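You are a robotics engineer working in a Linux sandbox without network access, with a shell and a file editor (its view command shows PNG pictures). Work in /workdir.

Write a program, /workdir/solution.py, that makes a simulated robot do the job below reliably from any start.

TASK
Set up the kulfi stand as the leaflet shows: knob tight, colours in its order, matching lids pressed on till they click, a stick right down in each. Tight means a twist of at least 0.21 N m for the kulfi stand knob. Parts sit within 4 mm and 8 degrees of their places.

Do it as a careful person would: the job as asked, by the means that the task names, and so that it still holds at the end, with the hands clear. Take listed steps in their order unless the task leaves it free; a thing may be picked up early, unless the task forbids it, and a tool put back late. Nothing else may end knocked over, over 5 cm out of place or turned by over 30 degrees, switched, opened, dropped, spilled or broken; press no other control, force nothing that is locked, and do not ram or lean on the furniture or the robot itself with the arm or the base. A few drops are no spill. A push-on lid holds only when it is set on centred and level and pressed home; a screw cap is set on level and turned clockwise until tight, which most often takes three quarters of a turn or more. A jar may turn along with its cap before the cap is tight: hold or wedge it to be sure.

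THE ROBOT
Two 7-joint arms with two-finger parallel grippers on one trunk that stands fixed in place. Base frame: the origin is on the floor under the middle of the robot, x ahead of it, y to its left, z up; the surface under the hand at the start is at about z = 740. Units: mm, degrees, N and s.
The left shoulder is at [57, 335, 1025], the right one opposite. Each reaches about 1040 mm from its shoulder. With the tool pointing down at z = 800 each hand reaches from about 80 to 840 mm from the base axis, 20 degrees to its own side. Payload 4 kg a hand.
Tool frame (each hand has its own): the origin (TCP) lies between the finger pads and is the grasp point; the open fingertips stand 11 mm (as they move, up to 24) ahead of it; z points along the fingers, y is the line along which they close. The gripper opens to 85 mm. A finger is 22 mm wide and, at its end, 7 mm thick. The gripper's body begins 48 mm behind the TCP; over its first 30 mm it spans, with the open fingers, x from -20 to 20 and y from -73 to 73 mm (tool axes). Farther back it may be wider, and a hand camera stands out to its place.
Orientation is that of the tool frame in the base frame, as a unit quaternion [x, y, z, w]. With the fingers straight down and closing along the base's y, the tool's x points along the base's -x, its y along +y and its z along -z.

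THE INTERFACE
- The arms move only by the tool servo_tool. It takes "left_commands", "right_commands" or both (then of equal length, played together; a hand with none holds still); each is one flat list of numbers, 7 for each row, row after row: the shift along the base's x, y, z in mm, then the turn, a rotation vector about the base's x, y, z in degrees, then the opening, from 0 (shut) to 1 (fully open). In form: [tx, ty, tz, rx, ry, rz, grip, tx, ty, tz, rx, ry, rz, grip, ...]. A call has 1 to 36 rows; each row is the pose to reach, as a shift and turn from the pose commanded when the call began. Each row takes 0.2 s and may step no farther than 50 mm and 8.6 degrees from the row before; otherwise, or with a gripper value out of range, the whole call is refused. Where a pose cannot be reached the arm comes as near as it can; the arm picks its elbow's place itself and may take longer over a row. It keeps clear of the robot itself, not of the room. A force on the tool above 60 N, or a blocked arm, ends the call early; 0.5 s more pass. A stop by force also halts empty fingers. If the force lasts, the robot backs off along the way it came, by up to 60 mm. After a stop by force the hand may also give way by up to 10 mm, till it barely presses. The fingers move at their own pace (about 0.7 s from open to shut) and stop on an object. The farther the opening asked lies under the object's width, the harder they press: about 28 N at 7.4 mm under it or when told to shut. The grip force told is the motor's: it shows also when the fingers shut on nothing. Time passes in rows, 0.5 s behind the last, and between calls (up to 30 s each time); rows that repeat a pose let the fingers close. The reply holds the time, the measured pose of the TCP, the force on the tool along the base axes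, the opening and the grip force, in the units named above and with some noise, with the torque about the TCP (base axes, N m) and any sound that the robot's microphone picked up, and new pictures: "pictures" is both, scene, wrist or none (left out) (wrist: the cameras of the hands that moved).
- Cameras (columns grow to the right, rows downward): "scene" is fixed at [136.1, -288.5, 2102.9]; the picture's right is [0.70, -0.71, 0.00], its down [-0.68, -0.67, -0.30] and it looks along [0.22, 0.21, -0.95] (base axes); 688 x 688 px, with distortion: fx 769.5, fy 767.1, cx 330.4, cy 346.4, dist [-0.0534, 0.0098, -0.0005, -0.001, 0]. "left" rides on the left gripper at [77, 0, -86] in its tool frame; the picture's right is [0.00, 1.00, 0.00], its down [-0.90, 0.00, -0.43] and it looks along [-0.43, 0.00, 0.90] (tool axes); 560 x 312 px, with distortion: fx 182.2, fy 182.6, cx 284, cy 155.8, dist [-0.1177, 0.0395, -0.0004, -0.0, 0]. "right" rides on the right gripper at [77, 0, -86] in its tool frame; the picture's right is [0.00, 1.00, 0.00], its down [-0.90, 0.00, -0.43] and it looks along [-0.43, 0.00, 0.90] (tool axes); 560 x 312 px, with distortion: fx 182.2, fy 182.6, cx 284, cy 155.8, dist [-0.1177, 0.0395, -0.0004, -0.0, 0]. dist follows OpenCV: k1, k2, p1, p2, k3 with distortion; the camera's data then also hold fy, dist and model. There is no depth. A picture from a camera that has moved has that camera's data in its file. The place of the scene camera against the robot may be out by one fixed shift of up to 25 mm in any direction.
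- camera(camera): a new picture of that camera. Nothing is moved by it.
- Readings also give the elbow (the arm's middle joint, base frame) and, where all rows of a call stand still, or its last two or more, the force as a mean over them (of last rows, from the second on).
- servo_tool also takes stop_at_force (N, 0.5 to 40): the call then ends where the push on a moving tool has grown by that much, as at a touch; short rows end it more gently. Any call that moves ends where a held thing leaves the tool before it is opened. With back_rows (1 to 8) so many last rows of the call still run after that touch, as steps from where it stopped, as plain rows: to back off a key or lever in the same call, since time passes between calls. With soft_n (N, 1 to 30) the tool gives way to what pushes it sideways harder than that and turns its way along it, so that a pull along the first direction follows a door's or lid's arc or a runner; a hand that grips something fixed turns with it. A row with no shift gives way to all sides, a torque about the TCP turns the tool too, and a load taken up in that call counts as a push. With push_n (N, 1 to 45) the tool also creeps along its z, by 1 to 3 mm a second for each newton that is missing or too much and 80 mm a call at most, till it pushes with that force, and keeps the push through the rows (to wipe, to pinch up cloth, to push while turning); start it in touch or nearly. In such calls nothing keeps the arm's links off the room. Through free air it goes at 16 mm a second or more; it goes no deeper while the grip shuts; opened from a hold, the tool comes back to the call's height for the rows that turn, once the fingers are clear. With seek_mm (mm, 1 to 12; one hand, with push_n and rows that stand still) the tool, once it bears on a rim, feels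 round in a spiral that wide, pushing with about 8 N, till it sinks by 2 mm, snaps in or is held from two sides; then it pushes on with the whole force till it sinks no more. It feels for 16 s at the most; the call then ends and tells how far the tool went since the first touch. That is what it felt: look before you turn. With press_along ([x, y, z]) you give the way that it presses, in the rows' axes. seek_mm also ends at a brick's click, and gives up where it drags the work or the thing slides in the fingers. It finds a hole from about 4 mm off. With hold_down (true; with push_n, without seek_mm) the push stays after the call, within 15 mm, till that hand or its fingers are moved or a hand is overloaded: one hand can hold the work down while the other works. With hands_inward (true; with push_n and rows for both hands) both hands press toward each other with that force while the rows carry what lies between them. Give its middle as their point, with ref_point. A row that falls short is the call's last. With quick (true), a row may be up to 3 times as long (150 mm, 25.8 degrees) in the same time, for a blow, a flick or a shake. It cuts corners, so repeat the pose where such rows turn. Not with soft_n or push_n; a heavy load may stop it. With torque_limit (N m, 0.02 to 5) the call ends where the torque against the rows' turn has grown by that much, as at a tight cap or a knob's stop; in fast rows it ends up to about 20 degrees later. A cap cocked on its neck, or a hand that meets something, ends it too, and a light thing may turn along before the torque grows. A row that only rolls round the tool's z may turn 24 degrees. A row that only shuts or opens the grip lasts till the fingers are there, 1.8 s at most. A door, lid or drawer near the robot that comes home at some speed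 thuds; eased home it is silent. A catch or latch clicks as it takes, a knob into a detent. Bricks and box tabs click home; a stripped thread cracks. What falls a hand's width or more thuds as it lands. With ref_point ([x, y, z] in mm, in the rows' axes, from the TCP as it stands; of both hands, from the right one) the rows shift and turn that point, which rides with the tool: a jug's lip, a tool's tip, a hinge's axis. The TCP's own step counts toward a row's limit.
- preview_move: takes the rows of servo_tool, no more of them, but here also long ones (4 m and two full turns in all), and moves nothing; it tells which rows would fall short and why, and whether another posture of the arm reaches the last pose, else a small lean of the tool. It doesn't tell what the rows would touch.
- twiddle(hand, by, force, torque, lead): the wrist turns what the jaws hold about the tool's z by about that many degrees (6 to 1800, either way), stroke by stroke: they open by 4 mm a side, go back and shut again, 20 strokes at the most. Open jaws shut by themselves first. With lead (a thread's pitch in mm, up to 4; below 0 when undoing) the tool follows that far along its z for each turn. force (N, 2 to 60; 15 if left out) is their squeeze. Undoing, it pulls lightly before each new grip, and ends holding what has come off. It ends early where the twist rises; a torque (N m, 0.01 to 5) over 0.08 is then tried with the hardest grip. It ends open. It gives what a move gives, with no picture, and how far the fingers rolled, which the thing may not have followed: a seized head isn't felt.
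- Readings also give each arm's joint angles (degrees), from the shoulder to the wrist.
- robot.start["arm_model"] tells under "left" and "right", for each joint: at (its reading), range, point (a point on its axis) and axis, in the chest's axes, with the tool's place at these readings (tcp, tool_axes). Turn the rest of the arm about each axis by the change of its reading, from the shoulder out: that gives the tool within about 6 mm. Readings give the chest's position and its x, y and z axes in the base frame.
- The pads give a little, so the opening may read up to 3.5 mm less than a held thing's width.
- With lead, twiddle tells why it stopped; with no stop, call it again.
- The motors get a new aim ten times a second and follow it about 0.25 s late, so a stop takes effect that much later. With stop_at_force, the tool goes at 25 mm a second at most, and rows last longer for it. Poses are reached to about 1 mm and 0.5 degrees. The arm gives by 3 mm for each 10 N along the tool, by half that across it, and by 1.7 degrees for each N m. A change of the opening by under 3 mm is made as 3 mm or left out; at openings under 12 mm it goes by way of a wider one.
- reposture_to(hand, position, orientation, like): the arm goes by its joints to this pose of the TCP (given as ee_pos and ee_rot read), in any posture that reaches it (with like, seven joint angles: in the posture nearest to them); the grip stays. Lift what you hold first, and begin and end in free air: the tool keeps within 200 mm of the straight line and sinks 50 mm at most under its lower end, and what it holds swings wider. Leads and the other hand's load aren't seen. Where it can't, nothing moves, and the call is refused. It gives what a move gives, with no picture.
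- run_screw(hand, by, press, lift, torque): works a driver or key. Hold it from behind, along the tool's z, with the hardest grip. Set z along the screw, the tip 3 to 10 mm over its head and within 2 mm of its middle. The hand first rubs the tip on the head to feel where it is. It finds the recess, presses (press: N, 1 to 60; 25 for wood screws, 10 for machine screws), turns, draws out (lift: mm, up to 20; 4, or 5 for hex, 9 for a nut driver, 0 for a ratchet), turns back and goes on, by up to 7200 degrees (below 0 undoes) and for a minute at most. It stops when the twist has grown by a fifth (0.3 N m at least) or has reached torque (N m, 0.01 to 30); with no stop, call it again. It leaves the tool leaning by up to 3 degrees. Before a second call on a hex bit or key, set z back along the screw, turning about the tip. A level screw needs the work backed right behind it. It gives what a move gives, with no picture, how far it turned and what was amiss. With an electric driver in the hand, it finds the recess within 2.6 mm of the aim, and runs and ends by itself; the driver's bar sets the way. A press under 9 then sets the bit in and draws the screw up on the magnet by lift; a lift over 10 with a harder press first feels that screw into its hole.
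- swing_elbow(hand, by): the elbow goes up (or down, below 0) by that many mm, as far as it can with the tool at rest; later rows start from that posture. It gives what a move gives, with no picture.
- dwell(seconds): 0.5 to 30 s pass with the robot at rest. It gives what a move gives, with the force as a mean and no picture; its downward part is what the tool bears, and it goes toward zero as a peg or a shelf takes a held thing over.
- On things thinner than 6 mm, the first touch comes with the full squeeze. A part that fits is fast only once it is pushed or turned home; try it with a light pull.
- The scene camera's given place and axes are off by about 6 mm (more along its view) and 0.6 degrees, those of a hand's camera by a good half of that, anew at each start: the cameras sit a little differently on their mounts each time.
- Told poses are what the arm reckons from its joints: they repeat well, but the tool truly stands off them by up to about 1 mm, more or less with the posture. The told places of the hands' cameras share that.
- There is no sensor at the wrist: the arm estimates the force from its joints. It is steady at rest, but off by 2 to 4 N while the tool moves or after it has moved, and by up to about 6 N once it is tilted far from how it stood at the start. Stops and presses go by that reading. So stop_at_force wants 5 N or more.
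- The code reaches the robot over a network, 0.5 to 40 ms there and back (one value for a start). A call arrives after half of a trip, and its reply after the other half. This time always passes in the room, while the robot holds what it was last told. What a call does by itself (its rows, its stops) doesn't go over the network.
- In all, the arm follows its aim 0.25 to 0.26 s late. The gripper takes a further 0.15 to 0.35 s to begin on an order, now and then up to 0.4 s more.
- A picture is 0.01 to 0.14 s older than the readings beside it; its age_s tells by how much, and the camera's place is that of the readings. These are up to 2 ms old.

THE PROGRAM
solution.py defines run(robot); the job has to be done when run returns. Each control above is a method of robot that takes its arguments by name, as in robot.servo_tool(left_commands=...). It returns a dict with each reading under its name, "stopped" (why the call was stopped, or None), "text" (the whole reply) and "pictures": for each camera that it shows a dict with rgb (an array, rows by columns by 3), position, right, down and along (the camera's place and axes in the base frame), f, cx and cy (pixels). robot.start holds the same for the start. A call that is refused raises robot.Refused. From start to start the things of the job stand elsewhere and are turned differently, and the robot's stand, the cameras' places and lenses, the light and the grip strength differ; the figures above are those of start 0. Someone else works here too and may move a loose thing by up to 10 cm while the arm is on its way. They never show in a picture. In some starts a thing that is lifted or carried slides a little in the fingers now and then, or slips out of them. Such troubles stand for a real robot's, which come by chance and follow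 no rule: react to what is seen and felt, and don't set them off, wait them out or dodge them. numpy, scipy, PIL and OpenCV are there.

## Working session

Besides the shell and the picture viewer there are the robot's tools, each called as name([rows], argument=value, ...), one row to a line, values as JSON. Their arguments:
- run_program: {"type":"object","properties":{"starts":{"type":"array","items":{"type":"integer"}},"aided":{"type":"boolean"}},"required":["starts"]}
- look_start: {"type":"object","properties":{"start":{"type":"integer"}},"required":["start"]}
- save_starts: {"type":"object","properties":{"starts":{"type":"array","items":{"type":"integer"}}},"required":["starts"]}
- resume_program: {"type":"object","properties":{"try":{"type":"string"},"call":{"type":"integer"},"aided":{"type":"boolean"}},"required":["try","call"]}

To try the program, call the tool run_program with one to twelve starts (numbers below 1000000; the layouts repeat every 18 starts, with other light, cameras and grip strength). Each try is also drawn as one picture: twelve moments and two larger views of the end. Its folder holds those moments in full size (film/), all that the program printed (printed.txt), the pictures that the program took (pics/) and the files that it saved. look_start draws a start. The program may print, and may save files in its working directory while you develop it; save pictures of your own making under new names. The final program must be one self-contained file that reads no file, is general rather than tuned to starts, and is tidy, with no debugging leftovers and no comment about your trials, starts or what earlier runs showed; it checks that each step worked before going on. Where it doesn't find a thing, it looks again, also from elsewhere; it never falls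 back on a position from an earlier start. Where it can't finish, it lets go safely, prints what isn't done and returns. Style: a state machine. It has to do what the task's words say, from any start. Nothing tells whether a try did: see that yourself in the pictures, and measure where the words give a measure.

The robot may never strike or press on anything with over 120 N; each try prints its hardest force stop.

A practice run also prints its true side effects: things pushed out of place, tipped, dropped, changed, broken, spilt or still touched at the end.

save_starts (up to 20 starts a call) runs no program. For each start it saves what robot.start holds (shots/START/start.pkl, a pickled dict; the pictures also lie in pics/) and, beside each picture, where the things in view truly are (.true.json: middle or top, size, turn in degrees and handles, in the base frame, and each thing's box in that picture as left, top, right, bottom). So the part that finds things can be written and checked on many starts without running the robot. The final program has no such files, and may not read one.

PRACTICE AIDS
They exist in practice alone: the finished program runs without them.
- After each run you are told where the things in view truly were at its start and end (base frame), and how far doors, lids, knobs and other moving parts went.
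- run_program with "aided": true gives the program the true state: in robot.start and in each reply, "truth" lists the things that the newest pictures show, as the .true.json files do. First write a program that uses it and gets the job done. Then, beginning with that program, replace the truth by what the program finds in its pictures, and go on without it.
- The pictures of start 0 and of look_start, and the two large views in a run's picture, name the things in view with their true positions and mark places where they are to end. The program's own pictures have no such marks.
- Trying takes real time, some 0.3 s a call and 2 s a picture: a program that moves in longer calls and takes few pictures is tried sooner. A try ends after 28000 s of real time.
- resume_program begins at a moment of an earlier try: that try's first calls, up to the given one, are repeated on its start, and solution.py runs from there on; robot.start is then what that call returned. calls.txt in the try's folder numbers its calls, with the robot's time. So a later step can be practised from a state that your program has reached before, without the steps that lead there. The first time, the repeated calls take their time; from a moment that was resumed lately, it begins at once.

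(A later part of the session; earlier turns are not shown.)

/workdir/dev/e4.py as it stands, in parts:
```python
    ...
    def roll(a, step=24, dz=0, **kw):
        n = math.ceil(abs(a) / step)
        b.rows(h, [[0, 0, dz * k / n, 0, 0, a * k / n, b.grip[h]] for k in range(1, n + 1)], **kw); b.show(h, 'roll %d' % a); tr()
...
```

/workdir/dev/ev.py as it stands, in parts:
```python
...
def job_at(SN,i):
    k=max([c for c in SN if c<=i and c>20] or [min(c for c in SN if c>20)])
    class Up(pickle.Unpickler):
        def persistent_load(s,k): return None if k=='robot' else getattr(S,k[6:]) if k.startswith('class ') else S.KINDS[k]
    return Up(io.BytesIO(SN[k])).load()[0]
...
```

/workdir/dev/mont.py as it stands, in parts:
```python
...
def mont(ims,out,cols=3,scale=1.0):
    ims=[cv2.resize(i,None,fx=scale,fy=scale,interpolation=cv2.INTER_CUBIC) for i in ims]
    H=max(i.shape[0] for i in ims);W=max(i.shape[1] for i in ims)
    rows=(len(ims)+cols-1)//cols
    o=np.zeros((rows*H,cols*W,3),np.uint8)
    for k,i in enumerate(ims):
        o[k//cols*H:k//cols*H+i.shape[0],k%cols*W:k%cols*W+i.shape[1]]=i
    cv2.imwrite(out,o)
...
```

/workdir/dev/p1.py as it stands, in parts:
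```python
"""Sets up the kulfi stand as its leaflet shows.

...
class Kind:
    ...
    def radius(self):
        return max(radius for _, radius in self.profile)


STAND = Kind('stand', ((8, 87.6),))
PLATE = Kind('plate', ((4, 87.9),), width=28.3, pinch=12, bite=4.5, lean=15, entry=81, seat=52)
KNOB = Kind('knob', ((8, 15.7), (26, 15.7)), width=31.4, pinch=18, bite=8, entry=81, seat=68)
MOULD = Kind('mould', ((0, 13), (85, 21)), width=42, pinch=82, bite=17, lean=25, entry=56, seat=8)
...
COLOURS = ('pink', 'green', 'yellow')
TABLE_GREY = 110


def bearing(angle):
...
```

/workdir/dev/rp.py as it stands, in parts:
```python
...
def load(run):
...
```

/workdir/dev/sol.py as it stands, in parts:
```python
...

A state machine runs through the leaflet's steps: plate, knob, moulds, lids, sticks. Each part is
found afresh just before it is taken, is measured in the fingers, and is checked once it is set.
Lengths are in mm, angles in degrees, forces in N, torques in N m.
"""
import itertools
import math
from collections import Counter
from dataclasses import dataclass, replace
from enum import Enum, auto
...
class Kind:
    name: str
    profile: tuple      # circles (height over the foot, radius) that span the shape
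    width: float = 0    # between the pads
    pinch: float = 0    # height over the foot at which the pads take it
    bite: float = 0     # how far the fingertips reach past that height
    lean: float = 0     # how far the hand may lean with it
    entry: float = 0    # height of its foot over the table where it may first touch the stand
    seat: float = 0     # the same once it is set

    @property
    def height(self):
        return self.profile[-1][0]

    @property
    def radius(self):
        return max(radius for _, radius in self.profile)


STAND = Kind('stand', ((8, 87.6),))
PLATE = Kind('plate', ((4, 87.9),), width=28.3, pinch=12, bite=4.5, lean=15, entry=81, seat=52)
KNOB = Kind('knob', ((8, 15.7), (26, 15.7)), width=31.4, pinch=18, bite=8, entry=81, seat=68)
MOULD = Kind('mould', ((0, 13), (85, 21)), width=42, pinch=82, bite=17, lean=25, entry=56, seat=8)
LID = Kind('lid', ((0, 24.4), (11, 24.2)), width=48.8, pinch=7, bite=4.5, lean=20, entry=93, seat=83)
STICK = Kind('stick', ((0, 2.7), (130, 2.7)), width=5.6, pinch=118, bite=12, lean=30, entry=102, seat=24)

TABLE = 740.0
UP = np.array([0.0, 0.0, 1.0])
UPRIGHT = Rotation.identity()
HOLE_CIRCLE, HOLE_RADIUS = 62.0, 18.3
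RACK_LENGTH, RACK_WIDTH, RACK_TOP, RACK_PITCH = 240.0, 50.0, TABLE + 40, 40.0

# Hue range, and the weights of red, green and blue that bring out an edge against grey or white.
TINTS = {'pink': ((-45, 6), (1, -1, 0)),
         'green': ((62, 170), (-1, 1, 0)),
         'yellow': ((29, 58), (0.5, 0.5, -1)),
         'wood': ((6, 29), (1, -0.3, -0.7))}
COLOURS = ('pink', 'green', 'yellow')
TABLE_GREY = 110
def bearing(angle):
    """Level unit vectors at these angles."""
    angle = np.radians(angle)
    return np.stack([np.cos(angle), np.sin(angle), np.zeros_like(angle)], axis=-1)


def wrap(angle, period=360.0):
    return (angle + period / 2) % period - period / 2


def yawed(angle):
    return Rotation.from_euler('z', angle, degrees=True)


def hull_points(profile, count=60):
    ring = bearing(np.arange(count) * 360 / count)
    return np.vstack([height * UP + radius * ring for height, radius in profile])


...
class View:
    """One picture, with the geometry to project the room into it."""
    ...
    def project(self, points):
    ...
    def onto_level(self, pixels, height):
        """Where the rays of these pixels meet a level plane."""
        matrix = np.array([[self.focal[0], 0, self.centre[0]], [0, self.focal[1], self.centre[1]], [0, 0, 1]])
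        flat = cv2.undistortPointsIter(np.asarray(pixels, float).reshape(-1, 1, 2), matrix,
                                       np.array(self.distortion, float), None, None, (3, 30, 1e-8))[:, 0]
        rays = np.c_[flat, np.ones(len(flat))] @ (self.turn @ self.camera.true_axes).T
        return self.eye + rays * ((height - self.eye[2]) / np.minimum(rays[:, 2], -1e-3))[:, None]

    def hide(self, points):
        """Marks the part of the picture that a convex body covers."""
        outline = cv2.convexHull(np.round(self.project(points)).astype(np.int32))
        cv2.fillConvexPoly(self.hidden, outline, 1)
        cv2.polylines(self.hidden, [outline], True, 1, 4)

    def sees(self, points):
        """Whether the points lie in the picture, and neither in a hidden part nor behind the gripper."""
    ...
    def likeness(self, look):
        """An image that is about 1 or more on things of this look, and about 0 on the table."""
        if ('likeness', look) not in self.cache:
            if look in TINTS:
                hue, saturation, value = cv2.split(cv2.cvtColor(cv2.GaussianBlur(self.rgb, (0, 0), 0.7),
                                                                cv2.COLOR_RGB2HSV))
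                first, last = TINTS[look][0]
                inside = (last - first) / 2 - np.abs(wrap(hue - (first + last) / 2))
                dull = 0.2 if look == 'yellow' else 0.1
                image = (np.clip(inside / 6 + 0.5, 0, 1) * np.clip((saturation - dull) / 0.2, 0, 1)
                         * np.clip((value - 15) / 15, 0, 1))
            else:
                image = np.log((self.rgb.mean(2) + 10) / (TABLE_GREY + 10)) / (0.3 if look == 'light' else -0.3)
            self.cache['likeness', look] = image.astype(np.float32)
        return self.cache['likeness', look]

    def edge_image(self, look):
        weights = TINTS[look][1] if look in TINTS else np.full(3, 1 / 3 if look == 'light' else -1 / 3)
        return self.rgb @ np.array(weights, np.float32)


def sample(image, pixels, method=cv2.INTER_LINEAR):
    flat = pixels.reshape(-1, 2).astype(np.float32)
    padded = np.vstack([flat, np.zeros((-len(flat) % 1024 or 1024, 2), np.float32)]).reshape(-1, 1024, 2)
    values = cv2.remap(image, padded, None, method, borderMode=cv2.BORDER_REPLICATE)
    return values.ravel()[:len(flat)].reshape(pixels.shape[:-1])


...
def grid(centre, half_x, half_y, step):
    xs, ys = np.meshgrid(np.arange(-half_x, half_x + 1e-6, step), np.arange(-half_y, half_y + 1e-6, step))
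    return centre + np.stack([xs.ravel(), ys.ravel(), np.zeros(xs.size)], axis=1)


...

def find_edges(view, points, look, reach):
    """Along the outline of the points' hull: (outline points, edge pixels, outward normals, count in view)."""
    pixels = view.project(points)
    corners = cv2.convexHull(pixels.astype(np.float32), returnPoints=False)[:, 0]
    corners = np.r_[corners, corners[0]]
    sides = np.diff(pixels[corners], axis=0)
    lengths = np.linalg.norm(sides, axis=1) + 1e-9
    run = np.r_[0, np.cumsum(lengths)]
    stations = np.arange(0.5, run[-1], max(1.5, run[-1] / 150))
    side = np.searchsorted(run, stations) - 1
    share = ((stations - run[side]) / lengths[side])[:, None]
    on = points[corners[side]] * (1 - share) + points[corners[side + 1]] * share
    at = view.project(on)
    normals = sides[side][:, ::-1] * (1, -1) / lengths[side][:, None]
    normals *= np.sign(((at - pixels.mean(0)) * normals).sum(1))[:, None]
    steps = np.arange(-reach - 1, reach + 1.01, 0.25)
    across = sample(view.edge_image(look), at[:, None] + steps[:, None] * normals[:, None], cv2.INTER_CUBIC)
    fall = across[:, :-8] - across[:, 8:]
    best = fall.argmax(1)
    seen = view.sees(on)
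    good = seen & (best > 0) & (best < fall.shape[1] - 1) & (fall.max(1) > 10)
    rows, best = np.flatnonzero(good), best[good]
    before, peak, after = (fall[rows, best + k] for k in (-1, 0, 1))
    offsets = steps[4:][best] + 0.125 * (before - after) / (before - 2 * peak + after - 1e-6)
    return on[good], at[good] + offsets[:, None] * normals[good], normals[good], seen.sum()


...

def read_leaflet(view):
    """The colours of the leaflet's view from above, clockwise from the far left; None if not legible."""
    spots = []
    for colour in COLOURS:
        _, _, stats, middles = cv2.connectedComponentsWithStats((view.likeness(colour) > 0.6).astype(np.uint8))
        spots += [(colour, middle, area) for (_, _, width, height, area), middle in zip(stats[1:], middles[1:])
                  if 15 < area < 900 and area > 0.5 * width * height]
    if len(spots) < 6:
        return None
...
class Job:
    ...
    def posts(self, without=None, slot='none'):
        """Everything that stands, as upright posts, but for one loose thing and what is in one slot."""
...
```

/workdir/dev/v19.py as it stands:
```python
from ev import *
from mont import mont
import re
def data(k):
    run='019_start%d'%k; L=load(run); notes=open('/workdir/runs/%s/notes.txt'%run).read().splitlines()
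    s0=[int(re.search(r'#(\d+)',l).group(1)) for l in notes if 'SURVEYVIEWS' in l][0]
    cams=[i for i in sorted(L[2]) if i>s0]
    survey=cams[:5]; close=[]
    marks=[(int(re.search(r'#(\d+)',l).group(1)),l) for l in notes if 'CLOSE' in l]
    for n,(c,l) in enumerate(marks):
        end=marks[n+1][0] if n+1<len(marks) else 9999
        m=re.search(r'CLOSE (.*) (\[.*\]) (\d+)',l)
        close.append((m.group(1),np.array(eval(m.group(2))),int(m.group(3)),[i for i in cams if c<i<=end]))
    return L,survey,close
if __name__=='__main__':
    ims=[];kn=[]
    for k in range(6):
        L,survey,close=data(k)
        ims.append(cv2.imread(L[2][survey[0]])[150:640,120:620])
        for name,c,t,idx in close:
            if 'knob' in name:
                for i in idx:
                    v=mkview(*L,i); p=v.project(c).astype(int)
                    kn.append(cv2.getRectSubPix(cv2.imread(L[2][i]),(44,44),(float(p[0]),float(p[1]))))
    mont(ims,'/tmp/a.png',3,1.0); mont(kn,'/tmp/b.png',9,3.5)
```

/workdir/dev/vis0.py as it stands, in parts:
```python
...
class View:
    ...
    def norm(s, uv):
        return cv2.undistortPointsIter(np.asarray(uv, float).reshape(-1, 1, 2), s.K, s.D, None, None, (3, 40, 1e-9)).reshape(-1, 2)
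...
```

```bash
cd /workdir/dev; mkdir -p old; cp p1.py p2.py p3.py sol.py devtail.py old/; python - <<'EOF'
s=open('p1.py').read()
def rep(a,b,n=1):
    global s
    assert s.count(a)>=1,a
    s=s.replace(a,b)
rep('''A state machine runs through the leaflet's steps: plate, knob, moulds, lids, sticks. Each part is
found afresh just before it is taken, is measured in the fingers, and is checked once it is set.
''','''A state machine runs through the leaflet's steps: plate, knob, moulds, lids, sticks. Each part is
found afresh just before it is taken, is measured in the fingers, and is checked once it is set.
A part that goes missing is hunted for, and one that lies askew is set upright before it is used.
''')
rep("import itertools\n","import copy\nimport itertools\n")
rep("from dataclasses import dataclass, replace","from dataclasses import dataclass, field, replace")
rep('''    seat: float = 0     # the same once it is set
''','''    seat: float = 0     # the same once it is set
    rests: tuple = ()   # tilts at which it may be let go on the table, each with a cost
    marks: tuple = ()   # rings (height, radius, side they show to, look) that tell top from bottom
''')
old=s[s.index("STAND = Kind("):s.index("TABLE = 740.0")]
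rep(old,'''STAND = Kind('stand', ((8, 87.6),))
PLATE = Kind('plate', ((4, 87.9),), width=28.3, pinch=12, bite=4.5, lean=15, entry=81, seat=52, rests=((0, 0),))
KNOB = Kind('knob', ((0, 8), (8, 15.7), (26, 15.7)), width=31.4, pinch=18, bite=8, entry=81, seat=68,
            rests=((0, 0), (10, 2), (90, 12), (105, 15)), marks=((0, 5, -1, 'brass'),))
MOULD = Kind('mould', ((0, 13), (73, 21), (85, 21)), width=42, pinch=82, bite=17, lean=25, entry=56, seat=8,
             rests=((0, 0), (84, 12)))
LID = Kind('lid', ((0, 24.4), (11, 24.2)), width=48.8, pinch=7, bite=4.5, lean=20, entry=93, seat=83,
           rests=((0, 0), (25, 1), (45, 2), (60, 5), (90, 15)),
           marks=((18, 1, 1, 'hole'), (9, 1, -1, 'hole'), (15, 3, 0, None)))
STICK = Kind('stick', ((0, 2.7), (130, 2.7)), width=5.6, pinch=118, bite=12, lean=40, entry=102, seat=24,
             rests=((90, 10), (70, 12), (50, 15)))

''')
rep("""'green': ((62, 170), (-1, 1, 0)),""","""'green': ((62, 170), (-0.7, 1, -0.3)),""")
rep("""         'wood': ((6, 29), (1, -0.3, -0.7))}""","""         'wood': ((6, 29), (1, -0.3, -0.7)),
         'cane': ((25, 44), (1, -0.3, -0.7)),
         'brass': ((15, 65), (0.5, 0.5, -1))}""")
rep('''def yawed(angle):''','''def unit(vectors):
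    return vectors / (np.linalg.norm(vectors, axis=-1, keepdims=True) + 1e-9)


def yawed(angle):''')
rep('''    def hide(self, points):
        """Marks the part of the picture that a convex body covers."""
        outline = cv2.convexHull(np.round(self.project(points)).astype(np.int32))
        cv2.fillConvexPoly(self.hidden, outline, 1)
        cv2.polylines(self.hidden, [outline], True, 1, 4)
''','''    def hiding(self, bodies, margin=2):
        """The same view, less what these convex bodies cover and a margin of some pixels."""
        view = copy.copy(self)
        view.hidden = self.hidden.copy()
        for points in bodies:
            outline = cv2.convexHull(np.round(self.project(points)).astype(np.int32))
            cv2.fillConvexPoly(view.hidden, outline, 1)
            cv2.polylines(view.hidden, [outline], True, 1, 2 * margin)
        return view
''')
old=s[s.index("        if ('likeness', look) not in self.cache:"):s.index("    def edge_image")]
rep(old,'''        if look not in self.cache:
            light = np.log((self.rgb.mean(2) + 10) / (TABLE_GREY + 10)) / 0.3
            if look in TINTS:
                smooth = cv2.GaussianBlur(self.rgb, (0, 0), 0.7)
                hue, saturation, value = cv2.split(cv2.cvtColor(smooth, cv2.COLOR_RGB2HSV))
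                first, last = TINTS[look][0]
                inside = (last - first) / 2 - np.abs(wrap(hue - (first + last) / 2))
                dull = 0.1 if look in ('pink', 'green', 'wood') else 0.2
                image = (np.clip(inside / 6 + 0.5, 0, 1) * np.clip((saturation - dull) / 0.2, 0, 1)
                         * np.clip((value - 15) / 15, 0, 1))
                if look in ('cane', 'brass'):
                    image *= np.clip(light + 1.7, 0, 1)
            elif look == 'hole':
                image = cv2.morphologyEx(light, cv2.MORPH_BLACKHAT, np.ones((7, 7))) / 2.5
            else:
                image = light if look == 'light' else -light
            self.cache[look] = image.astype(np.float32)
        return self.cache[look]

    def cover(self, look):
        """The likeness within 0 and 1, less that of mere shadows and bright patches of table."""
        return np.clip(self.likeness(look) - 0.8 * (look in ('light', 'dark')), 0, 1)

''')
rep('''    fall = across[:, :-8] - across[:, 8:]
''','''    across = (np.roll(across, 1, axis=0) + across + np.roll(across, -1, axis=0)) / 3
    fall = across[:, :-8] - across[:, 8:]
''')
rep("(fall.max(1) > 10)","(fall.max(1) > 5.5)")
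rep('''def find_edges(''','''def hull_match(view, image, bodies, inside, outside):
    """For convex bodies, the shares of the outline that the image bears out and that are in view.

    The image is probed so many pixels inside and outside of the outline.
    """
    rows, pixels = np.arange(len(bodies))[:, None], view.project(bodies)
    corners = (pixels @ bearing(np.arange(25) * 15.0)[:, :2].T).argmax(1)
    sides = np.diff(pixels[rows, corners], axis=1)
    lengths = np.linalg.norm(sides, axis=-1) + 1e-9
    run = np.cumsum(lengths, axis=1)
    stations = run[:, -1:] * (np.arange(40) + 0.5) / 40
    side = (run[:, None] < stations[..., None]).sum(-1)
    share = ((run[rows, side] - stations) / lengths[rows, side])[..., None]
    on = bodies[rows, corners[rows, side]] * share + bodies[rows, corners[rows, side + 1]] * (1 - share)
    at, normals = view.project(on), unit(sides[rows, side][..., ::-1] * (1, -1))
    contrast = sample(image, at - inside * normals) - 0.75 * sample(image, at + outside * normals)
    seen = view.sees(on)
    return np.array([(contrast * seen).mean(1), seen.mean(1)])


def pose_match(views, kind, look, middles, axes):
    """How well the views bear out a thing with each of these middles and axes."""
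    across = unit(np.cross(axes, (0.6, 0.48, 0.64)))
    frames = np.stack([across, np.cross(axes, across), axes], axis=1)

    def placed(profile, count):
        return middles[:, None] + (hull_points(profile, count) - kind.height / 2 * UP) @ frames

    bodies, borne_out, in_view = placed(kind.profile, 8 if kind is STICK else 20), 0, 0
    for view in views:
        shares = hull_match(view, view.cover(look), bodies, 1.1, 1.3)
        borne_out, in_view = borne_out + shares[0], in_view + shares[1]
        for height, radius, side, mark in kind.marks:
            ring = placed(((height, radius),), 6)
            shown = view.sees(ring).mean(1) * (side * (unit(view.eye - middles) * axes).sum(1) > -0.1)
            borne_out += 0.3 * shown * (sample(view.cover(mark or look), view.project(ring)).mean(1) - 0.5)
    return borne_out / np.maximum(in_view, 0.4 + 0.35 * len(views))


def seed_points(views, look, centre, reach, rng):
    """Points over the table, within reach (in x and y) of a centre, that have this look in most views."""
    points = [np.zeros((0, 3))]
    for view in views:
        pixels = np.argwhere((view.cover(look) > 0.5) & (view.hidden == 0))[:, ::-1]
        pixels = pixels[(np.abs(view.onto_level(pixels, TABLE + 50) - centre)[:, :2] < reach + 80).all(1)] if len(pixels) else pixels
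        if len(pixels):
            points.append(view.onto_level(rng.choice(pixels, 30000), TABLE + 3 + 165 * rng.random(30000) ** 2))
    points = np.vstack(points)
    points = points[(np.abs(points - centre)[:, :2] < reach).all(1)]
    seen = np.array([view.sees(points) for view in views])
    alike = np.array([sample(cv2.dilate(view.cover(look), None), view.project(points)) > 0.5 for view in views])
    votes = (seen & alike).sum(0)
    return points[(votes >= 0.7 * seen.sum(0)) & (votes >= np.minimum(2, seen.sum(0))) & (votes > 0)]


def settle(views, kind, look, seeds, rng, count):
    """The pose among the seeds that suits the views best, by breeding guesses: (match, middle, axis)."""
    first, second = rng.choice(seeds, (2, count))
    axes = unit(second - first + rng.normal(0, 0.4 * kind.radius, (count, 3)))
    middles = (first + second) / 2
    heights, radii = np.array(kind.profile, float).T
    for spread in np.geomspace(12, 1, 12):
        lowest = (axes[:, 2:] * (heights - kind.height / 2) - np.hypot(axes[:, :1], axes[:, 1:2]) * radii).min(1)
        middles[:, 2] = np.maximum(middles[:, 2], TABLE - lowest)
        matches = pose_match(views, kind, look, middles, axes)
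        best = np.argsort(-matches)[:count // 12]
        found = matches[best[0]], middles[best[0]], axes[best[0]]
        parents = np.resize(best, count)
        sizes = spread * rng.random((count, 1)) ** 2 * (np.arange(count) >= len(best))[:, None]
        middles = (middles[parents] + sizes * rng.normal(size=(count, 3))
                   + sizes * rng.normal(size=(count, 1)) * axes[parents] * kind.height / 50)
        axes = unit(axes[parents] + sizes * rng.normal(size=(count, 3)) / math.hypot(kind.radius, kind.height / 2))
        axes[len(best) + 1::7] *= -1
    return found


def find_strays(views, kind, look, centre, reach, count):
    """Things of this kind that lie anyhow within reach of a centre, as (match, middle, axis), the best first."""
    rng, size = np.random.default_rng(0), math.hypot(kind.radius, kind.height / 2)
    seeds = seed_points(views, look, centre, np.array(reach), rng)
    found = []
    while len(seeds) > 5 and len(found) < 6:
        cells = np.unique(np.round(seeds / 10), axis=0) * 10
        cells = rng.permutation(cells)[:1500]
        crowd = (np.linalg.norm(cells[:, None] - cells, axis=-1) < size).sum(1)
        near = np.linalg.norm(seeds - cells[crowd.argmax()], axis=1) < size + 10
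        found.append(settle(views, kind, look, seeds[near], rng, count))
        seeds = seeds[~near]
    return sorted(found, key=lambda entry: -entry[0])


def find_edges(''')
rep('''def read_leaflet(''','''LEAFLET_FACE = np.array([(0.355 * height, y, height) for height in (0, 260) for y in (-210, 210)])


def find_leaflet(views, stand):
    """Upright posts (x, y, radius, top) that cover the leaflet, which leans back behind the stand."""
    faces = np.vstack([grid(stand + (250, 0, 0), 100, 200, 10)[:, None] + yawed(yaw).apply(LEAFLET_FACE)
                       for yaw in range(-12, 13, 4)])
    face = faces[sum(hull_match(view, view.cover('light'), faces, 4, 4)[0] for view in views).argmax()]
    points = np.linspace(np.linspace(face[0], face[1], 13), np.linspace(face[2], face[3], 13), 4).reshape(-1, 3)
    return np.c_[points[:, 0] + 25, points[:, 1], np.full(len(points), 28), np.minimum(points[:, 2] + 90, face[2, 2])]


def read_leaflet(''')
open('p1.py','w').write(s)
EOF
cat > t19.py <<'EOF'
import sys,time,importlib.util
sys.path.insert(0,'/workdir/dev/old')
import sol as OLD
sys.path.pop(0)
from v19 import data, load, job_at, mont
exec(open('/workdir/dev/p1.py').read())
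np.set_printoptions(precision=2,suppress=True,linewidth=200)
def mk(L,i):
    LOG,SN,pics,state=L
    h=LOG[i][1]['camera']; p=dict(LOG[i][2]['pictures'][h]); p['rgb']=cv2.imread(pics[i])[...,::-1]
    d=job_at(SN,i)
    if h=='scene': return View(p,d['scene_camera'])
    cam=[x for x in d['hands'] if x.name==h][0].camera; s=state[i]
    return View(p,cam,np.array(s[h+'_ee_pos']),Rotation.from_quat(s[h+'_ee_rot']),s[h+'_gripper_width'])
def body(kind,m,a):
    return m+Rotation.align_vectors([a],[UP])[0].apply(hull_points(kind.profile,24)-kind.height/2*UP)
def draw(v,kind,m,a,half=60,sc=3):
    c=v.project(m); im=cv2.getRectSubPix(np.clip(v.rgb[...,::-1],0,255).astype(np.uint8),(2*half,2*half),(float(c[0]),float(c[1])))
    im=cv2.resize(im,None,fx=sc,fy=sc,interpolation=cv2.INTER_CUBIC); f=lambda p:((v.project(p)-c+half)*sc).astype(np.int32)
    cv2.polylines(im,[cv2.convexHull(f(body(kind,m,a)))],True,(255,255,0),1); cv2.circle(im,tuple(f(m+a*(kind.height/2+(7 if kind is LID else 0)))),2,(0,0,255),-1)
    return im
if __name__=='__main__':
  ims=[]
  for k in range(5):
    L,survey,close=data(k)
    for name,c,t,idx in close:
        vs=[mk(L,i) for i in idx]
        kind=KNOB if 'knob' in name else STICK if 'stick' in name else MOULD
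        look={KNOB:'dark',STICK:'cane'}.get(kind) or max(COLOURS,key=lambda l:sum(sample(v.likeness(l),v.project(c[None]))[0] for v in vs))
        t0=time.time(); f=find_strays(vs,kind,look,c,(60,60),600)
        f1=[e for e in f if np.linalg.norm(e[1]-c)<30]
        e=(f1 or f)[0]
        print(k,kind.name,'%.2f'%e[0],'err',e[1]-c,'tilt %.0f/%d'%(np.degrees(np.arccos(e[2][2])),t),'others',[round(float(x[0]),2) for x in f if np.linalg.norm(x[1]-c)>=30],'%.1fs'%(time.time()-t0))
        ims.append(draw(vs[1],kind,*e[1:],60 if kind is not KNOB else 30,2 if kind is not KNOB else 4))
  mont(ims,'/tmp/a.png',7,0.9)
EOF
python t19.py
```

```text
0 stick 0.89 err [ 0.28  1.17 -0.13] tilt 90/90 others [0.63, 0.53, 0.41, 0.25] 1.5s
0 mould 0.75 err [-0.23  1.2   3.86] tilt 84/84 others [0.42, 0.41, 0.4, 0.17] 2.2s
0 stick 0.93 err [ 0.49  0.2  -0.02] tilt 90/90 others [0.9, 0.51, 0.49, 0.32] 1.2s
0 stick 0.84 err [-0.11  0.66 -0.46] tilt 94/85 others [0.26, 0.25] 0.7s
0 knob 0.69 err [-1.83  1.2   3.41] tilt 55/0 others [0.35, 0.34, 0.3, 0.22] 2.4s
1 stick 0.89 err [-0.02  0.26 -0.26] tilt 90/90 others [0.44, 0.32] 0.8s
1 stick 0.73 err [ 0.92  1.69 -0.96] tilt 91/90 others [0.88, 0.3] 0.8s
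1 knob 0.48 err [-0.54  0.01  0.64] tilt 66/89 others [0.26, 0.25, 0.16, 0.13, 0.08] 2.5s
1 stick 0.62 err [-0.33 -0.77 -0.16] tilt 93/86 others [0.24, 0.23] 0.8s
1 mould 0.90 err [-0.95 -0.71  1.63] tilt 85/84 others [0.14, 0.14, 0.14] 1.6s
2 mould 0.72 err [-0.26 -1.01  2.25] tilt 82/84 others [0.2, 0.16, 0.16] 2.2s
2 stick 0.67 err [-0.48 -0.2  -0.06] tilt 90/90 others [0.51, 0.45, 0.3] 1.0s
2 stick 0.68 err [-0.01  0.08 -0.3 ] tilt 90/90 others [0.37] 0.6s
2 stick 0.60 err [-0.51 -1.93  0.26] tilt 89/88 others [0.29, 0.29] 0.8s
2 knob 0.58 err [-1.04  1.2   0.95] tilt 87/89 others [0.12, 0.11, 0.1] 2.1s
3 stick 0.91 err [0.23 0.67 1.14] tilt 91/90 others [0.33] 0.6s
3 stick 0.92 err [ 0.05 -1.83  3.73] tilt 92/90 others [0.5] 1.1s
3 stick 0.89 err [ 0.17 -0.   -0.06] tilt 90/90 others [0.43, 0.38, 0.32] 1.3s
3 mould 0.82 err [-1.76  1.06 15.06] tilt 76/85 others [0.52, 0.21] 2.0s
3 knob 0.48 err [-0.01  4.4   1.49] tilt 83/89 others [0.12, 0.12, 0.1, 0.05] 2.3s
4 stick 0.87 err [ 0.82  0.73 -0.23] tilt 90/90 others [0.57, 0.38] 0.8s
4 stick 0.81 err [ 0.14  1.78 -0.82] tilt 89/90 others [0.49, 0.45] 1.0s
4 stick 0.91 err [-0.28  1.08 -0.24] tilt 90/90 others [0.3, 0.29] 0.8s
4 knob 0.46 err [-0.04  0.16  1.98] tilt 21/180 others [0.44, 0.37, 0.3, 0.24, 0.18] 2.6s
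4 mould 0.77 err [-0.56  0.76  3.84] tilt 84/84 others [0.8, 0.79, 0.54, 0.23] 2.5s
```

View /tmp/a.png

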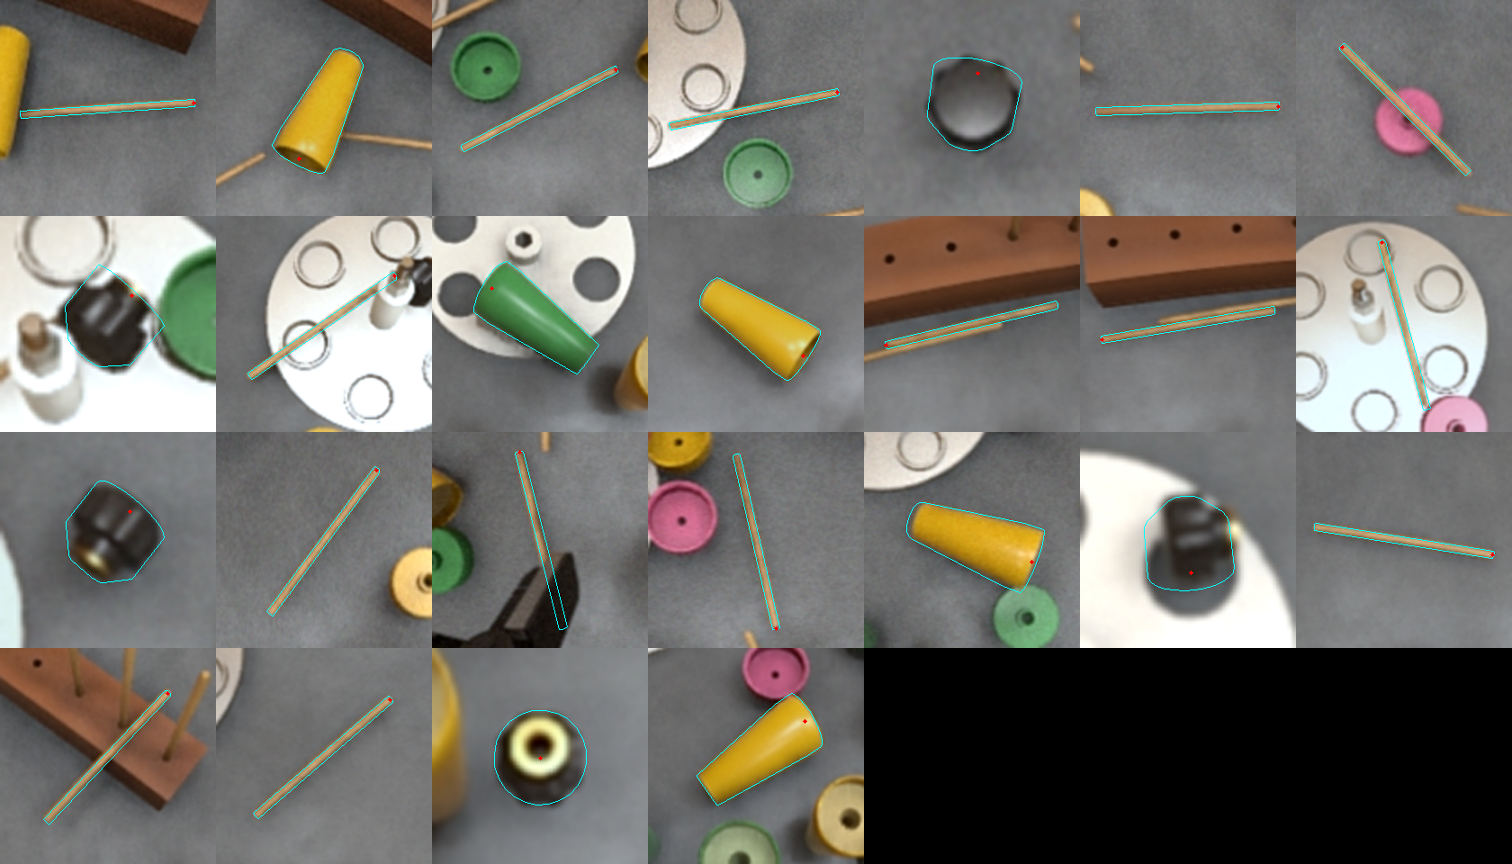

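```bash
cd /workdir/dev; python - <<'EOF'
s=open('p1.py').read()
def rep(a,b):
    global s
    assert s.count(a)==1,a
    s=s.replace(a,b)
old=s[s.index("def settle("):s.index("def find_edges(")]
rep(old,'''def settle(views, kind, look, seeds, rng):
    """The pose among the seeds that suits the views best: (match, middle, axis).

    Guesses are bred in separate broods, one for each rough direction of the axis.
    """
    directions = np.vstack([UP, -UP, bearing(np.arange(8) * 45.0)])
    first, second = rng.choice(seeds, (2, 4000))
    axes = unit(second - first + rng.normal(0, 0.4 * kind.radius, first.shape))
    broods = np.argsort(-directions @ axes.T, axis=1)[:, :300:3]
    middles, axes = (first + second)[broods] / 2, axes[broods]
    heights, radii = np.array(kind.profile, float).T
    for generation, spread in enumerate(np.geomspace(12, 1, 16)):
        lowest = (axes[..., 2:] * (heights - kind.height / 2) - np.hypot(axes[..., :1], axes[..., 1:2]) * radii).min(-1)
        middles[..., 2] = np.maximum(middles[..., 2], TABLE - lowest)
        matches = pose_match(views, kind, look, middles.reshape(-1, 3), axes.reshape(-1, 3)).reshape(lowest.shape)
        fittest = np.argsort(-matches.max(1))[:max(len(directions) - generation, 3), None]
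        parents = fittest, np.tile(np.argsort(-matches, axis=1)[fittest[:, 0], :10], 10)
        matches, middles, axes = matches[parents], middles[parents], axes[parents]
        sizes = spread * rng.random((*matches.shape, 1)) ** 2 * (np.arange(100) >= 10)[:, None]
        middles += sizes * (rng.normal(size=axes.shape) + rng.normal(size=sizes.shape) * axes * kind.height / 50)
        axes = unit(axes + sizes * rng.normal(size=axes.shape) / kind.size)
    return matches[0, 0], middles[0, 0], axes[0, 0]


def find_strays(views, kind, look, centre, reach, count):
    """Things of this kind that lie anyhow within reach of a centre, as (match, middle, axis), the best first."""
    rng = np.random.default_rng(0)
    seeds = seed_points(views, look, centre, np.array(reach), rng)
    found = []
    while len(seeds) > 5 and len(found) < count:
        cells = rng.permutation(np.unique(np.round(seeds / 6), axis=0) * 6)[:1500]
        crowd = np.exp(-((cells[:, None] - cells) ** 2).sum(-1) / kind.size ** 2).sum(1)
        near = np.linalg.norm(seeds - cells[crowd.argmax()], axis=1) < kind.size + 10
        found.append(settle(views, kind, look, seeds[near], rng))
        seeds = seeds[~near]
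    return sorted(found, key=lambda entry: -entry[0])


''')
rep('''        return max(radius for _, radius in self.profile)
''','''        return max(radius for _, radius in self.profile)

    @property
    def size(self):
        return math.hypot(self.radius, self.height / 2)
''')
rep("borne_out += 0.3 * shown * (sample(view.cover(mark or look), view.project(ring)).mean(1) - 0.5)","borne_out += MW * shown * (sample(view.cover(mark or look), view.project(ring)).mean(1) - MO)")
rep("return np.clip(self.likeness(look) - 0.8 * (look in ('light', 'dark')), 0, 1)","return np.clip((self.likeness(look) - DK) / DS if look in ('light', 'dark') else self.likeness(look), 0, 1)")
rep("TABLE_GREY = 110\n","TABLE_GREY = 110\nMW, MO, DK, DS = 0.6, 0.35, 1.0, 1.2\n")
open('p1.py','w').write(s)
EOF
cat > t20.py <<'EOF'
exec(open('t19.py').read().split("if __name__")[0])
cases=[]
for k in range(5):
    L,survey,close=data(k)
    for name,c,t,idx in close:
        if 'knob' in name: cases.append((k,[mk(L,i) for i in idx],c,t))
for k in range(18,28):
    L=load('015_start%d'%k); c=[np.array(t['centre']) for t in L[0][0][2]['truth'] if 'knob' in t['name']]
    if not c: continue
    vs=[mk(L,i) for i in sorted(L[2]) if i<26 and L[0][i][1]['camera']!='scene']
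    vs=sorted([v for v in vs if v.sees(c[0][None])[0]],key=lambda v:np.linalg.norm(v.eye-c[0]))[:3]
    cases.append((k,vs,c[0],0))
for MW,MO,DK,DS in ((0.6,0.35,1.0,1.2),(0.6,0.35,0.6,2.0),(0.4,0.3,1.2,1.5)):
    out=[];ims=[]
    for k,vs,c,t in cases:
        f=find_strays(vs,KNOB,'dark',c,(45,45),2); e=f[0]
        out.append('%.2f/%.0f:%.0f/%d'%(e[0],np.linalg.norm(e[1]-c),np.degrees(np.arccos(e[2][2])),t))
        ims.append(draw(vs[1],KNOB,*e[1:],22,4))
    print(MW,MO,DK,DS,' '.join(out))
    if DK==0.6: mont(ims,'/tmp/a.png',8,1)
EOF
time python t20.py
```

```text
0.6 0.35 1.0 1.2 0.64/4:63/0 0.47/0:67/89 0.51/2:90/89 0.45/4:72/89 0.62/145:68/180 0.62/3:5/0 0.78/3:24/0 0.70/2:6/0 0.67/6:19/0 0.43/96:17/0 0.42/60:4/0 0.70/4:83/0 0.49/43:127/0 0.42/39:90/0 0.38/81:78/0
0.6 0.35 0.6 2.0 0.61/4:54/0 0.45/1:66/89 0.49/1:61/89 0.44/4:76/89 0.62/141:63/180 0.57/3:57/0 0.71/4:85/0 0.64/3:22/0 0.62/4:90/0 0.44/97:129/0 0.40/85:125/0 0.65/3:37/0 0.45/47:112/0 0.41/34:1/0 0.37/80:79/0
0.4 0.3 1.2 1.5 0.56/5:55/0 0.42/2:63/89 0.47/2:95/89 0.35/3:67/89 0.46/139:63/180 0.60/3:41/0 0.72/3:29/0 0.67/2:22/0 0.64/3:89/0 0.51/96:68/0 0.43/54:61/0 0.63/2:39/0 0.56/45:131/0 0.45/35:66/0 0.40/79:61/0
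real	0m47.138s
user	0m47.546s
sys	0m0.700s
```

```bash
cd /workdir/dev; python - <<'EOF'
s=open('p1.py').read()
def rep(a,b):
    global s
    assert s.count(a)==1,a
    s=s.replace(a,b)
rep('''        lowest = (axes[..., 2:]''','''        if kind is KNOB:    # too round to show its tilt, but it always stands or lies
            axes = unit(np.where(np.abs(axes[..., 2:]) > 0.7, axes * UP, axes * (1, 1, 0)))
        middles = np.clip(middles, seeds.min(0) - kind.size / 2, seeds.max(0) + kind.size / 2)
        lowest = (axes[..., 2:]''')
open('p1.py','w').write(s)
s=open('t20.py').read()
s=s[:s.index("for MW,MO")]+'''
ims=[]
for k,vs,c,t in cases:
    for v in vs[:2]:
        p=v.project(c); im=cv2.getRectSubPix(np.clip(v.rgb[...,::-1],0,255).astype(np.uint8),(40,40),(float(p[0]),float(p[1]))); ims.append(im)
mont(ims,'/tmp/a.png',10,3.5)
for MW,MO,DK,DS in ((0.6,0.35,1.0,1.2),(0.6,0.35,0.5,1.2),(0.6,0.35,0.3,2)):
    out=[]
    for k,vs,c,t in cases:
        for v in vs: v.cache={}
        f=find_strays(vs,KNOB,'dark',c,(45,45),3); e=f[0]
        out.append('%.2f/%.0f:%.0f/%d'%(e[0],np.linalg.norm(e[1]-c),np.degrees(np.arccos(e[2][2])),t)+('(%.2f)'%pose_match(vs,KNOB,'dark',c[None],UP[None])[0] if t==0 else ''))
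    print(MW,MO,DK,DS,' '.join(out))
'''
open('t20.py','w').write(s)
EOF
time python t20.py
```

```text
0.6 0.35 1.0 1.2 0.64/1:0/0(0.54) 0.41/4:90/89 0.52/2:90/89 0.42/4:90/89 0.59/146:90/180 0.62/3:0/0(0.45) 0.77/2:0/0(0.62) 0.69/1:0/0(0.64) 0.70/4:0/0(0.31) 0.43/97:90/0(0.39) 0.43/65:90/0(0.31) 0.69/4:90/0(0.62) 0.46/44:90/0(0.52) 0.44/34:0/0(0.23) 0.57/3:90/0(0.37)
0.6 0.35 0.5 1.2 0.77/1:0/0(0.62) 0.45/1:90/89 0.55/2:90/89 0.53/3:90/89 0.66/0:180/180 0.63/3:0/0(0.50) 0.41/65:90/0(0.58) 0.69/1:0/0(0.64) 0.69/4:0/0(0.34) 0.32/95:90/0(0.47) 0.39/69:90/0(0.32) 0.73/1:0/0(0.68) 0.39/47:90/0(0.54) 0.41/75:90/0(0.25) 0.36/101:90/0(0.40)
0.6 0.35 0.3 2 0.69/1:0/0(0.57) 0.42/4:90/89 0.51/2:90/89 0.46/3:90/89 0.60/139:90/180 0.60/3:0/0(0.47) 0.73/2:0/0(0.59) 0.66/1:0/0(0.61) 0.66/4:0/0(0.33) 0.37/98:90/0(0.43) 0.39/69:90/0(0.33) 0.67/1:0/0(0.64) 0.44/50:90/0(0.52) 0.40/87:90/0(0.23) 0.34/80:90/0(0.39)
real	1m15.315s
user	1m16.814s
sys	0m1.088s
```

View /tmp/a.png

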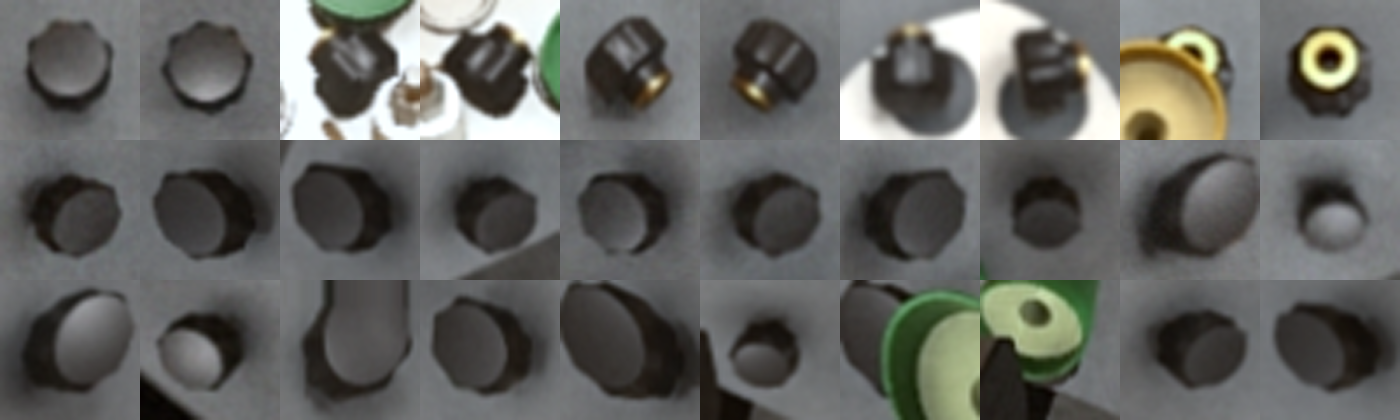

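```bash
cd /workdir/dev; python - <<'EOF'
s=open('p1.py').read()
def rep(a,b):
    global s
    assert s.count(a)==1,a
    s=s.replace(a,b)
old=s[s.index("    def cover("):s.index("    def edge_image")]
rep(old,'''    def cover(self, look):
        """The likeness within 0 and 1, less that of shadows, of the floor and of bright patches of table."""
        return np.clip(self.likeness({'dark': 'black'}.get(look, look)) - (look == 'light'), 0, 1)

''')
rep('''            else:
                image = light if''','''            elif look == 'black':
                dark = np.log((TABLE_GREY + 10) / (self.rgb.max(2) + 10)) / 0.3
                image = (np.minimum(dark, cv2.morphologyEx(dark, cv2.MORPH_TOPHAT, np.ones((35, 35)))) - DK) / DS
            else:
                image = light if''')
open('p1.py','w').write(s)
s=open('t20.py').read()
s=s.replace("((0.6,0.35,1.0,1.2),(0.6,0.35,0.5,1.2),(0.6,0.35,0.3,2))","((0.6,0.35,0.5,1.0),(0.6,0.35,0.3,1.3))")
open('t20.py','w').write(s)
EOF
time python t20.py
```

```text
0.6 0.35 0.5 1.0 0.79/1:0/0(0.63) 0.44/2:90/89 0.53/2:90/89 0.53/4:90/89 0.62/0:180/180 0.64/3:0/0(0.51) 0.79/2:0/0(0.62) 0.73/1:0/0(0.66) 0.69/4:0/0(0.34) 0.55/4:90/0(0.46) 0.46/5:90/0(0.31) 0.73/1:0/0(0.68) 0.70/3:0/0(0.54) 0.41/36:0/0(0.22) 0.60/5:0/0(0.40)
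0.6 0.35 0.3 1.3 0.77/1:0/0(0.62) 0.45/2:90/89 0.52/2:90/89 0.52/4:90/89 0.63/0:180/180 0.63/3:0/0(0.50) 0.77/2:0/0(0.62) 0.71/1:0/0(0.65) 0.68/4:0/0(0.34) 0.55/4:90/0(0.47) 0.46/5:90/0(0.32) 0.72/1:0/0(0.67) 0.68/3:0/0(0.54) 0.40/34:0/0(0.22) 0.58/4:0/0(0.41)
real	0m51.094s
user	0m49.867s
sys	0m0.765s
```

```bash
cd /workdir/dev; sed -i 's/MW, MO, DK, DS = 0.6, 0.35, 1.0, 1.2/MW, MO, DK, DS = 0.6, 0.35, 0.4, 1.1/' p1.py; cat > t21.py <<'EOF'
exec(open('t19.py').read().split("if __name__")[0])
ims=[]
for k in range(5):
    L,survey,close=data(k); vs=[mk(L,i) for i in survey]
    truth=L[0][survey[0]][2]['truth']
    st=np.array([*[t for t in truth if t['name']=='kulfi stand'][0]['centre'][:2],TABLE])
    t0=time.time(); posts=find_leaflet(vs,st); print(k,'leaflet',posts[[0,12],:2]-st[:2]-(25,0),'%.1fs'%(time.time()-t0))
    known=[]
    for name,c,t,idx in close:
        if 'mould' in name:
            cv=[mk(L,i) for i in idx]; look=max(COLOURS,key=lambda l:sum(sample(v.likeness(l),v.project(c[None]))[0] for v in cv))
            known.append(body(MOULD,*find_strays(cv,MOULD,look,c,(30,30),1)[0][1:]))
    known+=[body(MOULD,np.array(t['centre']),UP) for t in truth if 'filled' in t['name'] and t['tilt']<5]
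    rack=[body(STICK,np.array(t['centre']),UP) for t in truth if 'stick' in t['name'] and t['tilt']<5]
    hv=[v.hiding(known,1) for v in vs]
    allv=[mk(L,i) for n,c,t,idx in close for i in idx]; allv=[v.hiding(known,1) for v in allv]
    lids=[]
    for look in COLOURS:
        t0=time.time(); f=find_strays(hv,LID,look,st+(0,0,0),(330,650),4)
        print('  ',look,' '.join('%.2f %s %.0f|'%(m,p.round(),np.degrees(np.arccos(a[2]))) for m,p,a in f),'%.1fs'%(time.time()-t0))
        for m,p,a in f[:2]:
            near=sorted([v for v in allv if v.sees(p[None])[0]],key=lambda v:np.linalg.norm(v.eye-p))[:4] or hv
            g=find_strays(near,LID,look,p,(25,25),1)
            if g:
                m,p,a=g[0]; im=draw(near[0],LID,p,a,32,3); cv2.putText(im,'%.2f t%.0f z%.0f'%(m,np.degrees(np.arccos(a[2])),p[2]-TABLE),(2,14),0,0.5,(255,255,255),1); ims.append(im); lids.append(body(LID,p,a))
    for kind,look in ((KNOB,'dark'),(STICK,'cane')):
        t0=time.time(); f=find_strays([v.hiding(rack+lids,2) for v in hv],kind,look,st,(330,650),6)
        tr=np.array([t['centre'] for t in truth if kind.name in t['name']])
        print('  ',look,' '.join('%.2f/%.0f'%(m,np.linalg.norm(tr-p,axis=1).min()) for m,p,a in f),'%.1fs'%(time.time()-t0))
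mont(ims,'/tmp/a.png',8,0.95)
EOF
time python t21.py
```

```text
0 leaflet [[ 190. -290.]
 [ 190.  130.]] 0.4s
   pink 1.56 [ 758. -126.  780.] 115| 1.26 [433.  15. 754.] 179| 1.25 [478. 216. 756.] 169| 0.58 [ 844. -260.  777.] 112| 3.6s
   green 1.45 [ 490. -167.  755.] 175| 1.39 [487. 168. 751.] 178| 0.37 [ 612. -645.  890.] 118| 0.32 [ 651. -683.  851.] 115| 3.5s
   yellow 0.91 [234. 478. 881.] 148| 0.58 [267. 573. 764.] 93| 0.55 [262. 547. 765.] 105| 0.54 [200. 501. 765.] 89| 3.6s
   dark 0.40/260 0.39/345 0.38/256 0.38/193 0.37/185 0.34/211 5.2s
   cane 0.54/253 0.49/176 0.35/309 0.34/238 0.26/307 0.23/172 3.8s
1 leaflet [[ 265.35 -139.49]
 [ 294.65  279.49]] 0.4s
   pink 1.40 [670. 188. 753.] 175| 1.19 [ 581. -227.  756.] 152| 0.50 [876.  98. 781.] 85| 0.44 [837. 116. 855.] 98| 4.0s
   green 1.18 [465. 153. 774.] 53| 1.05 [572. -29. 767.] 51| 0.52 [ 527. -585.  855.] 82| 0.49 [ 762. -566.  867.] 141| 3.6s
   yellow 1.55 [ 448. -267.  748.] 1| 0.83 [332. 611. 837.] 99| 0.77 [355. 639. 773.] 93| 0.67 [300. 610. 770.] 102| 3.8s
   dark 0.65/141 0.56/550 0.54/562 0.30/397 0.30/346 0.29/337 5.4s
   cane 0.35/224 0.34/283 0.27/108 0.21/672 0.21/585 0.16/581 4.1s
2 leaflet [[ 235.35 -279.49]
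 [ 264.65  139.49]] 0.4s
   pink 1.46 [546. 113. 753.] 177| 1.38 [ 565. -108.  753.] 8| 0.82 [537. 112. 778.] 125| 0.63 [875. -92. 768.] 83| 3.8s
   green 1.54 [587. 225. 752.] 174| 0.53 [ 573. -634.  843.] 77| 0.35 [ 735. -663.  829.] 110| 0.35 [ 695. -605.  896.] 114| 3.6s
   yellow 0.82 [377. 524. 815.] 129| 0.80 [373. 596. 765.] 68| 0.67 [352. 564. 753.] 19| 0.39 [357. 429. 765.] 81| 3.7s
   dark 0.73/406 0.66/2 0.66/239 0.53/814 0.31/349 0.24/508 5.2s
   cane 0.37/143 0.36/213 0.35/691 0.34/312 0.26/657 0.24/764 3.8s
3 leaflet [[ 195.35 -179.49]
 [ 224.65  239.49]] 0.3s
   pink 1.54 [ 558. -132.  762.] 6| 1.33 [ 496. -182.  756.] 172| 1.08 [732. -56. 774.] 124| 0.71 [ 822. -213.  814.] 104| 3.6s
   green 1.81 [ 330. -184.  747.] 4| 0.98 [540. -79. 776.] 116| 0.64 [ 668. -713.  813.] 50| 0.62 [ 522. -666.  885.] 115| 3.4s
   yellow 1.65 [ 412. -452.  748.] 4| 0.83 [239. 493. 846.] 96| 0.79 [243. 560. 821.] 152| 0.77 [243. 527. 766.] 96| 3.8s
   dark 0.43/594 0.41/461 0.36/405 0.35/407 0.33/378 0.29/362 5.3s
   cane 0.53/128 0.50/204 0.46/206 0.36/415 0.35/294 0.34/398 3.6s
4 leaflet [[ 230. -300.]
 [ 230.  120.]] 0.3s
   pink 1.43 [586. 221. 754.] 170| 1.09 [489. 391. 754.] 21| 0.52 [829. -47. 765.] 115| 0.49 [791. -20. 883.] 93| 3.4s
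   green 1.47 [616. 138. 753.] 177| 1.26 [422. -16. 756.] 179| 0.48 [ 513. -568.  873.] 58| 0.45 [ 638. -561.  904.] 113| 3.4s
   yellow 1.15 [535. 128. 760.] 157| 0.87 [271. 558. 801.] 102| 0.78 [312. 598. 789.] 161| 0.71 [298. 664. 755.] 156| 3.7s
   dark 0.77/479 0.57/463 0.56/782 0.39/147 0.30/309 0.26/173 5.0s
   cane 0.80/2 0.63/771 0.52/762 0.50/729 0.36/172 0.36/240 3.8s
real	2m9.944s
user	2m10.103s
sys	0m2.133s
```

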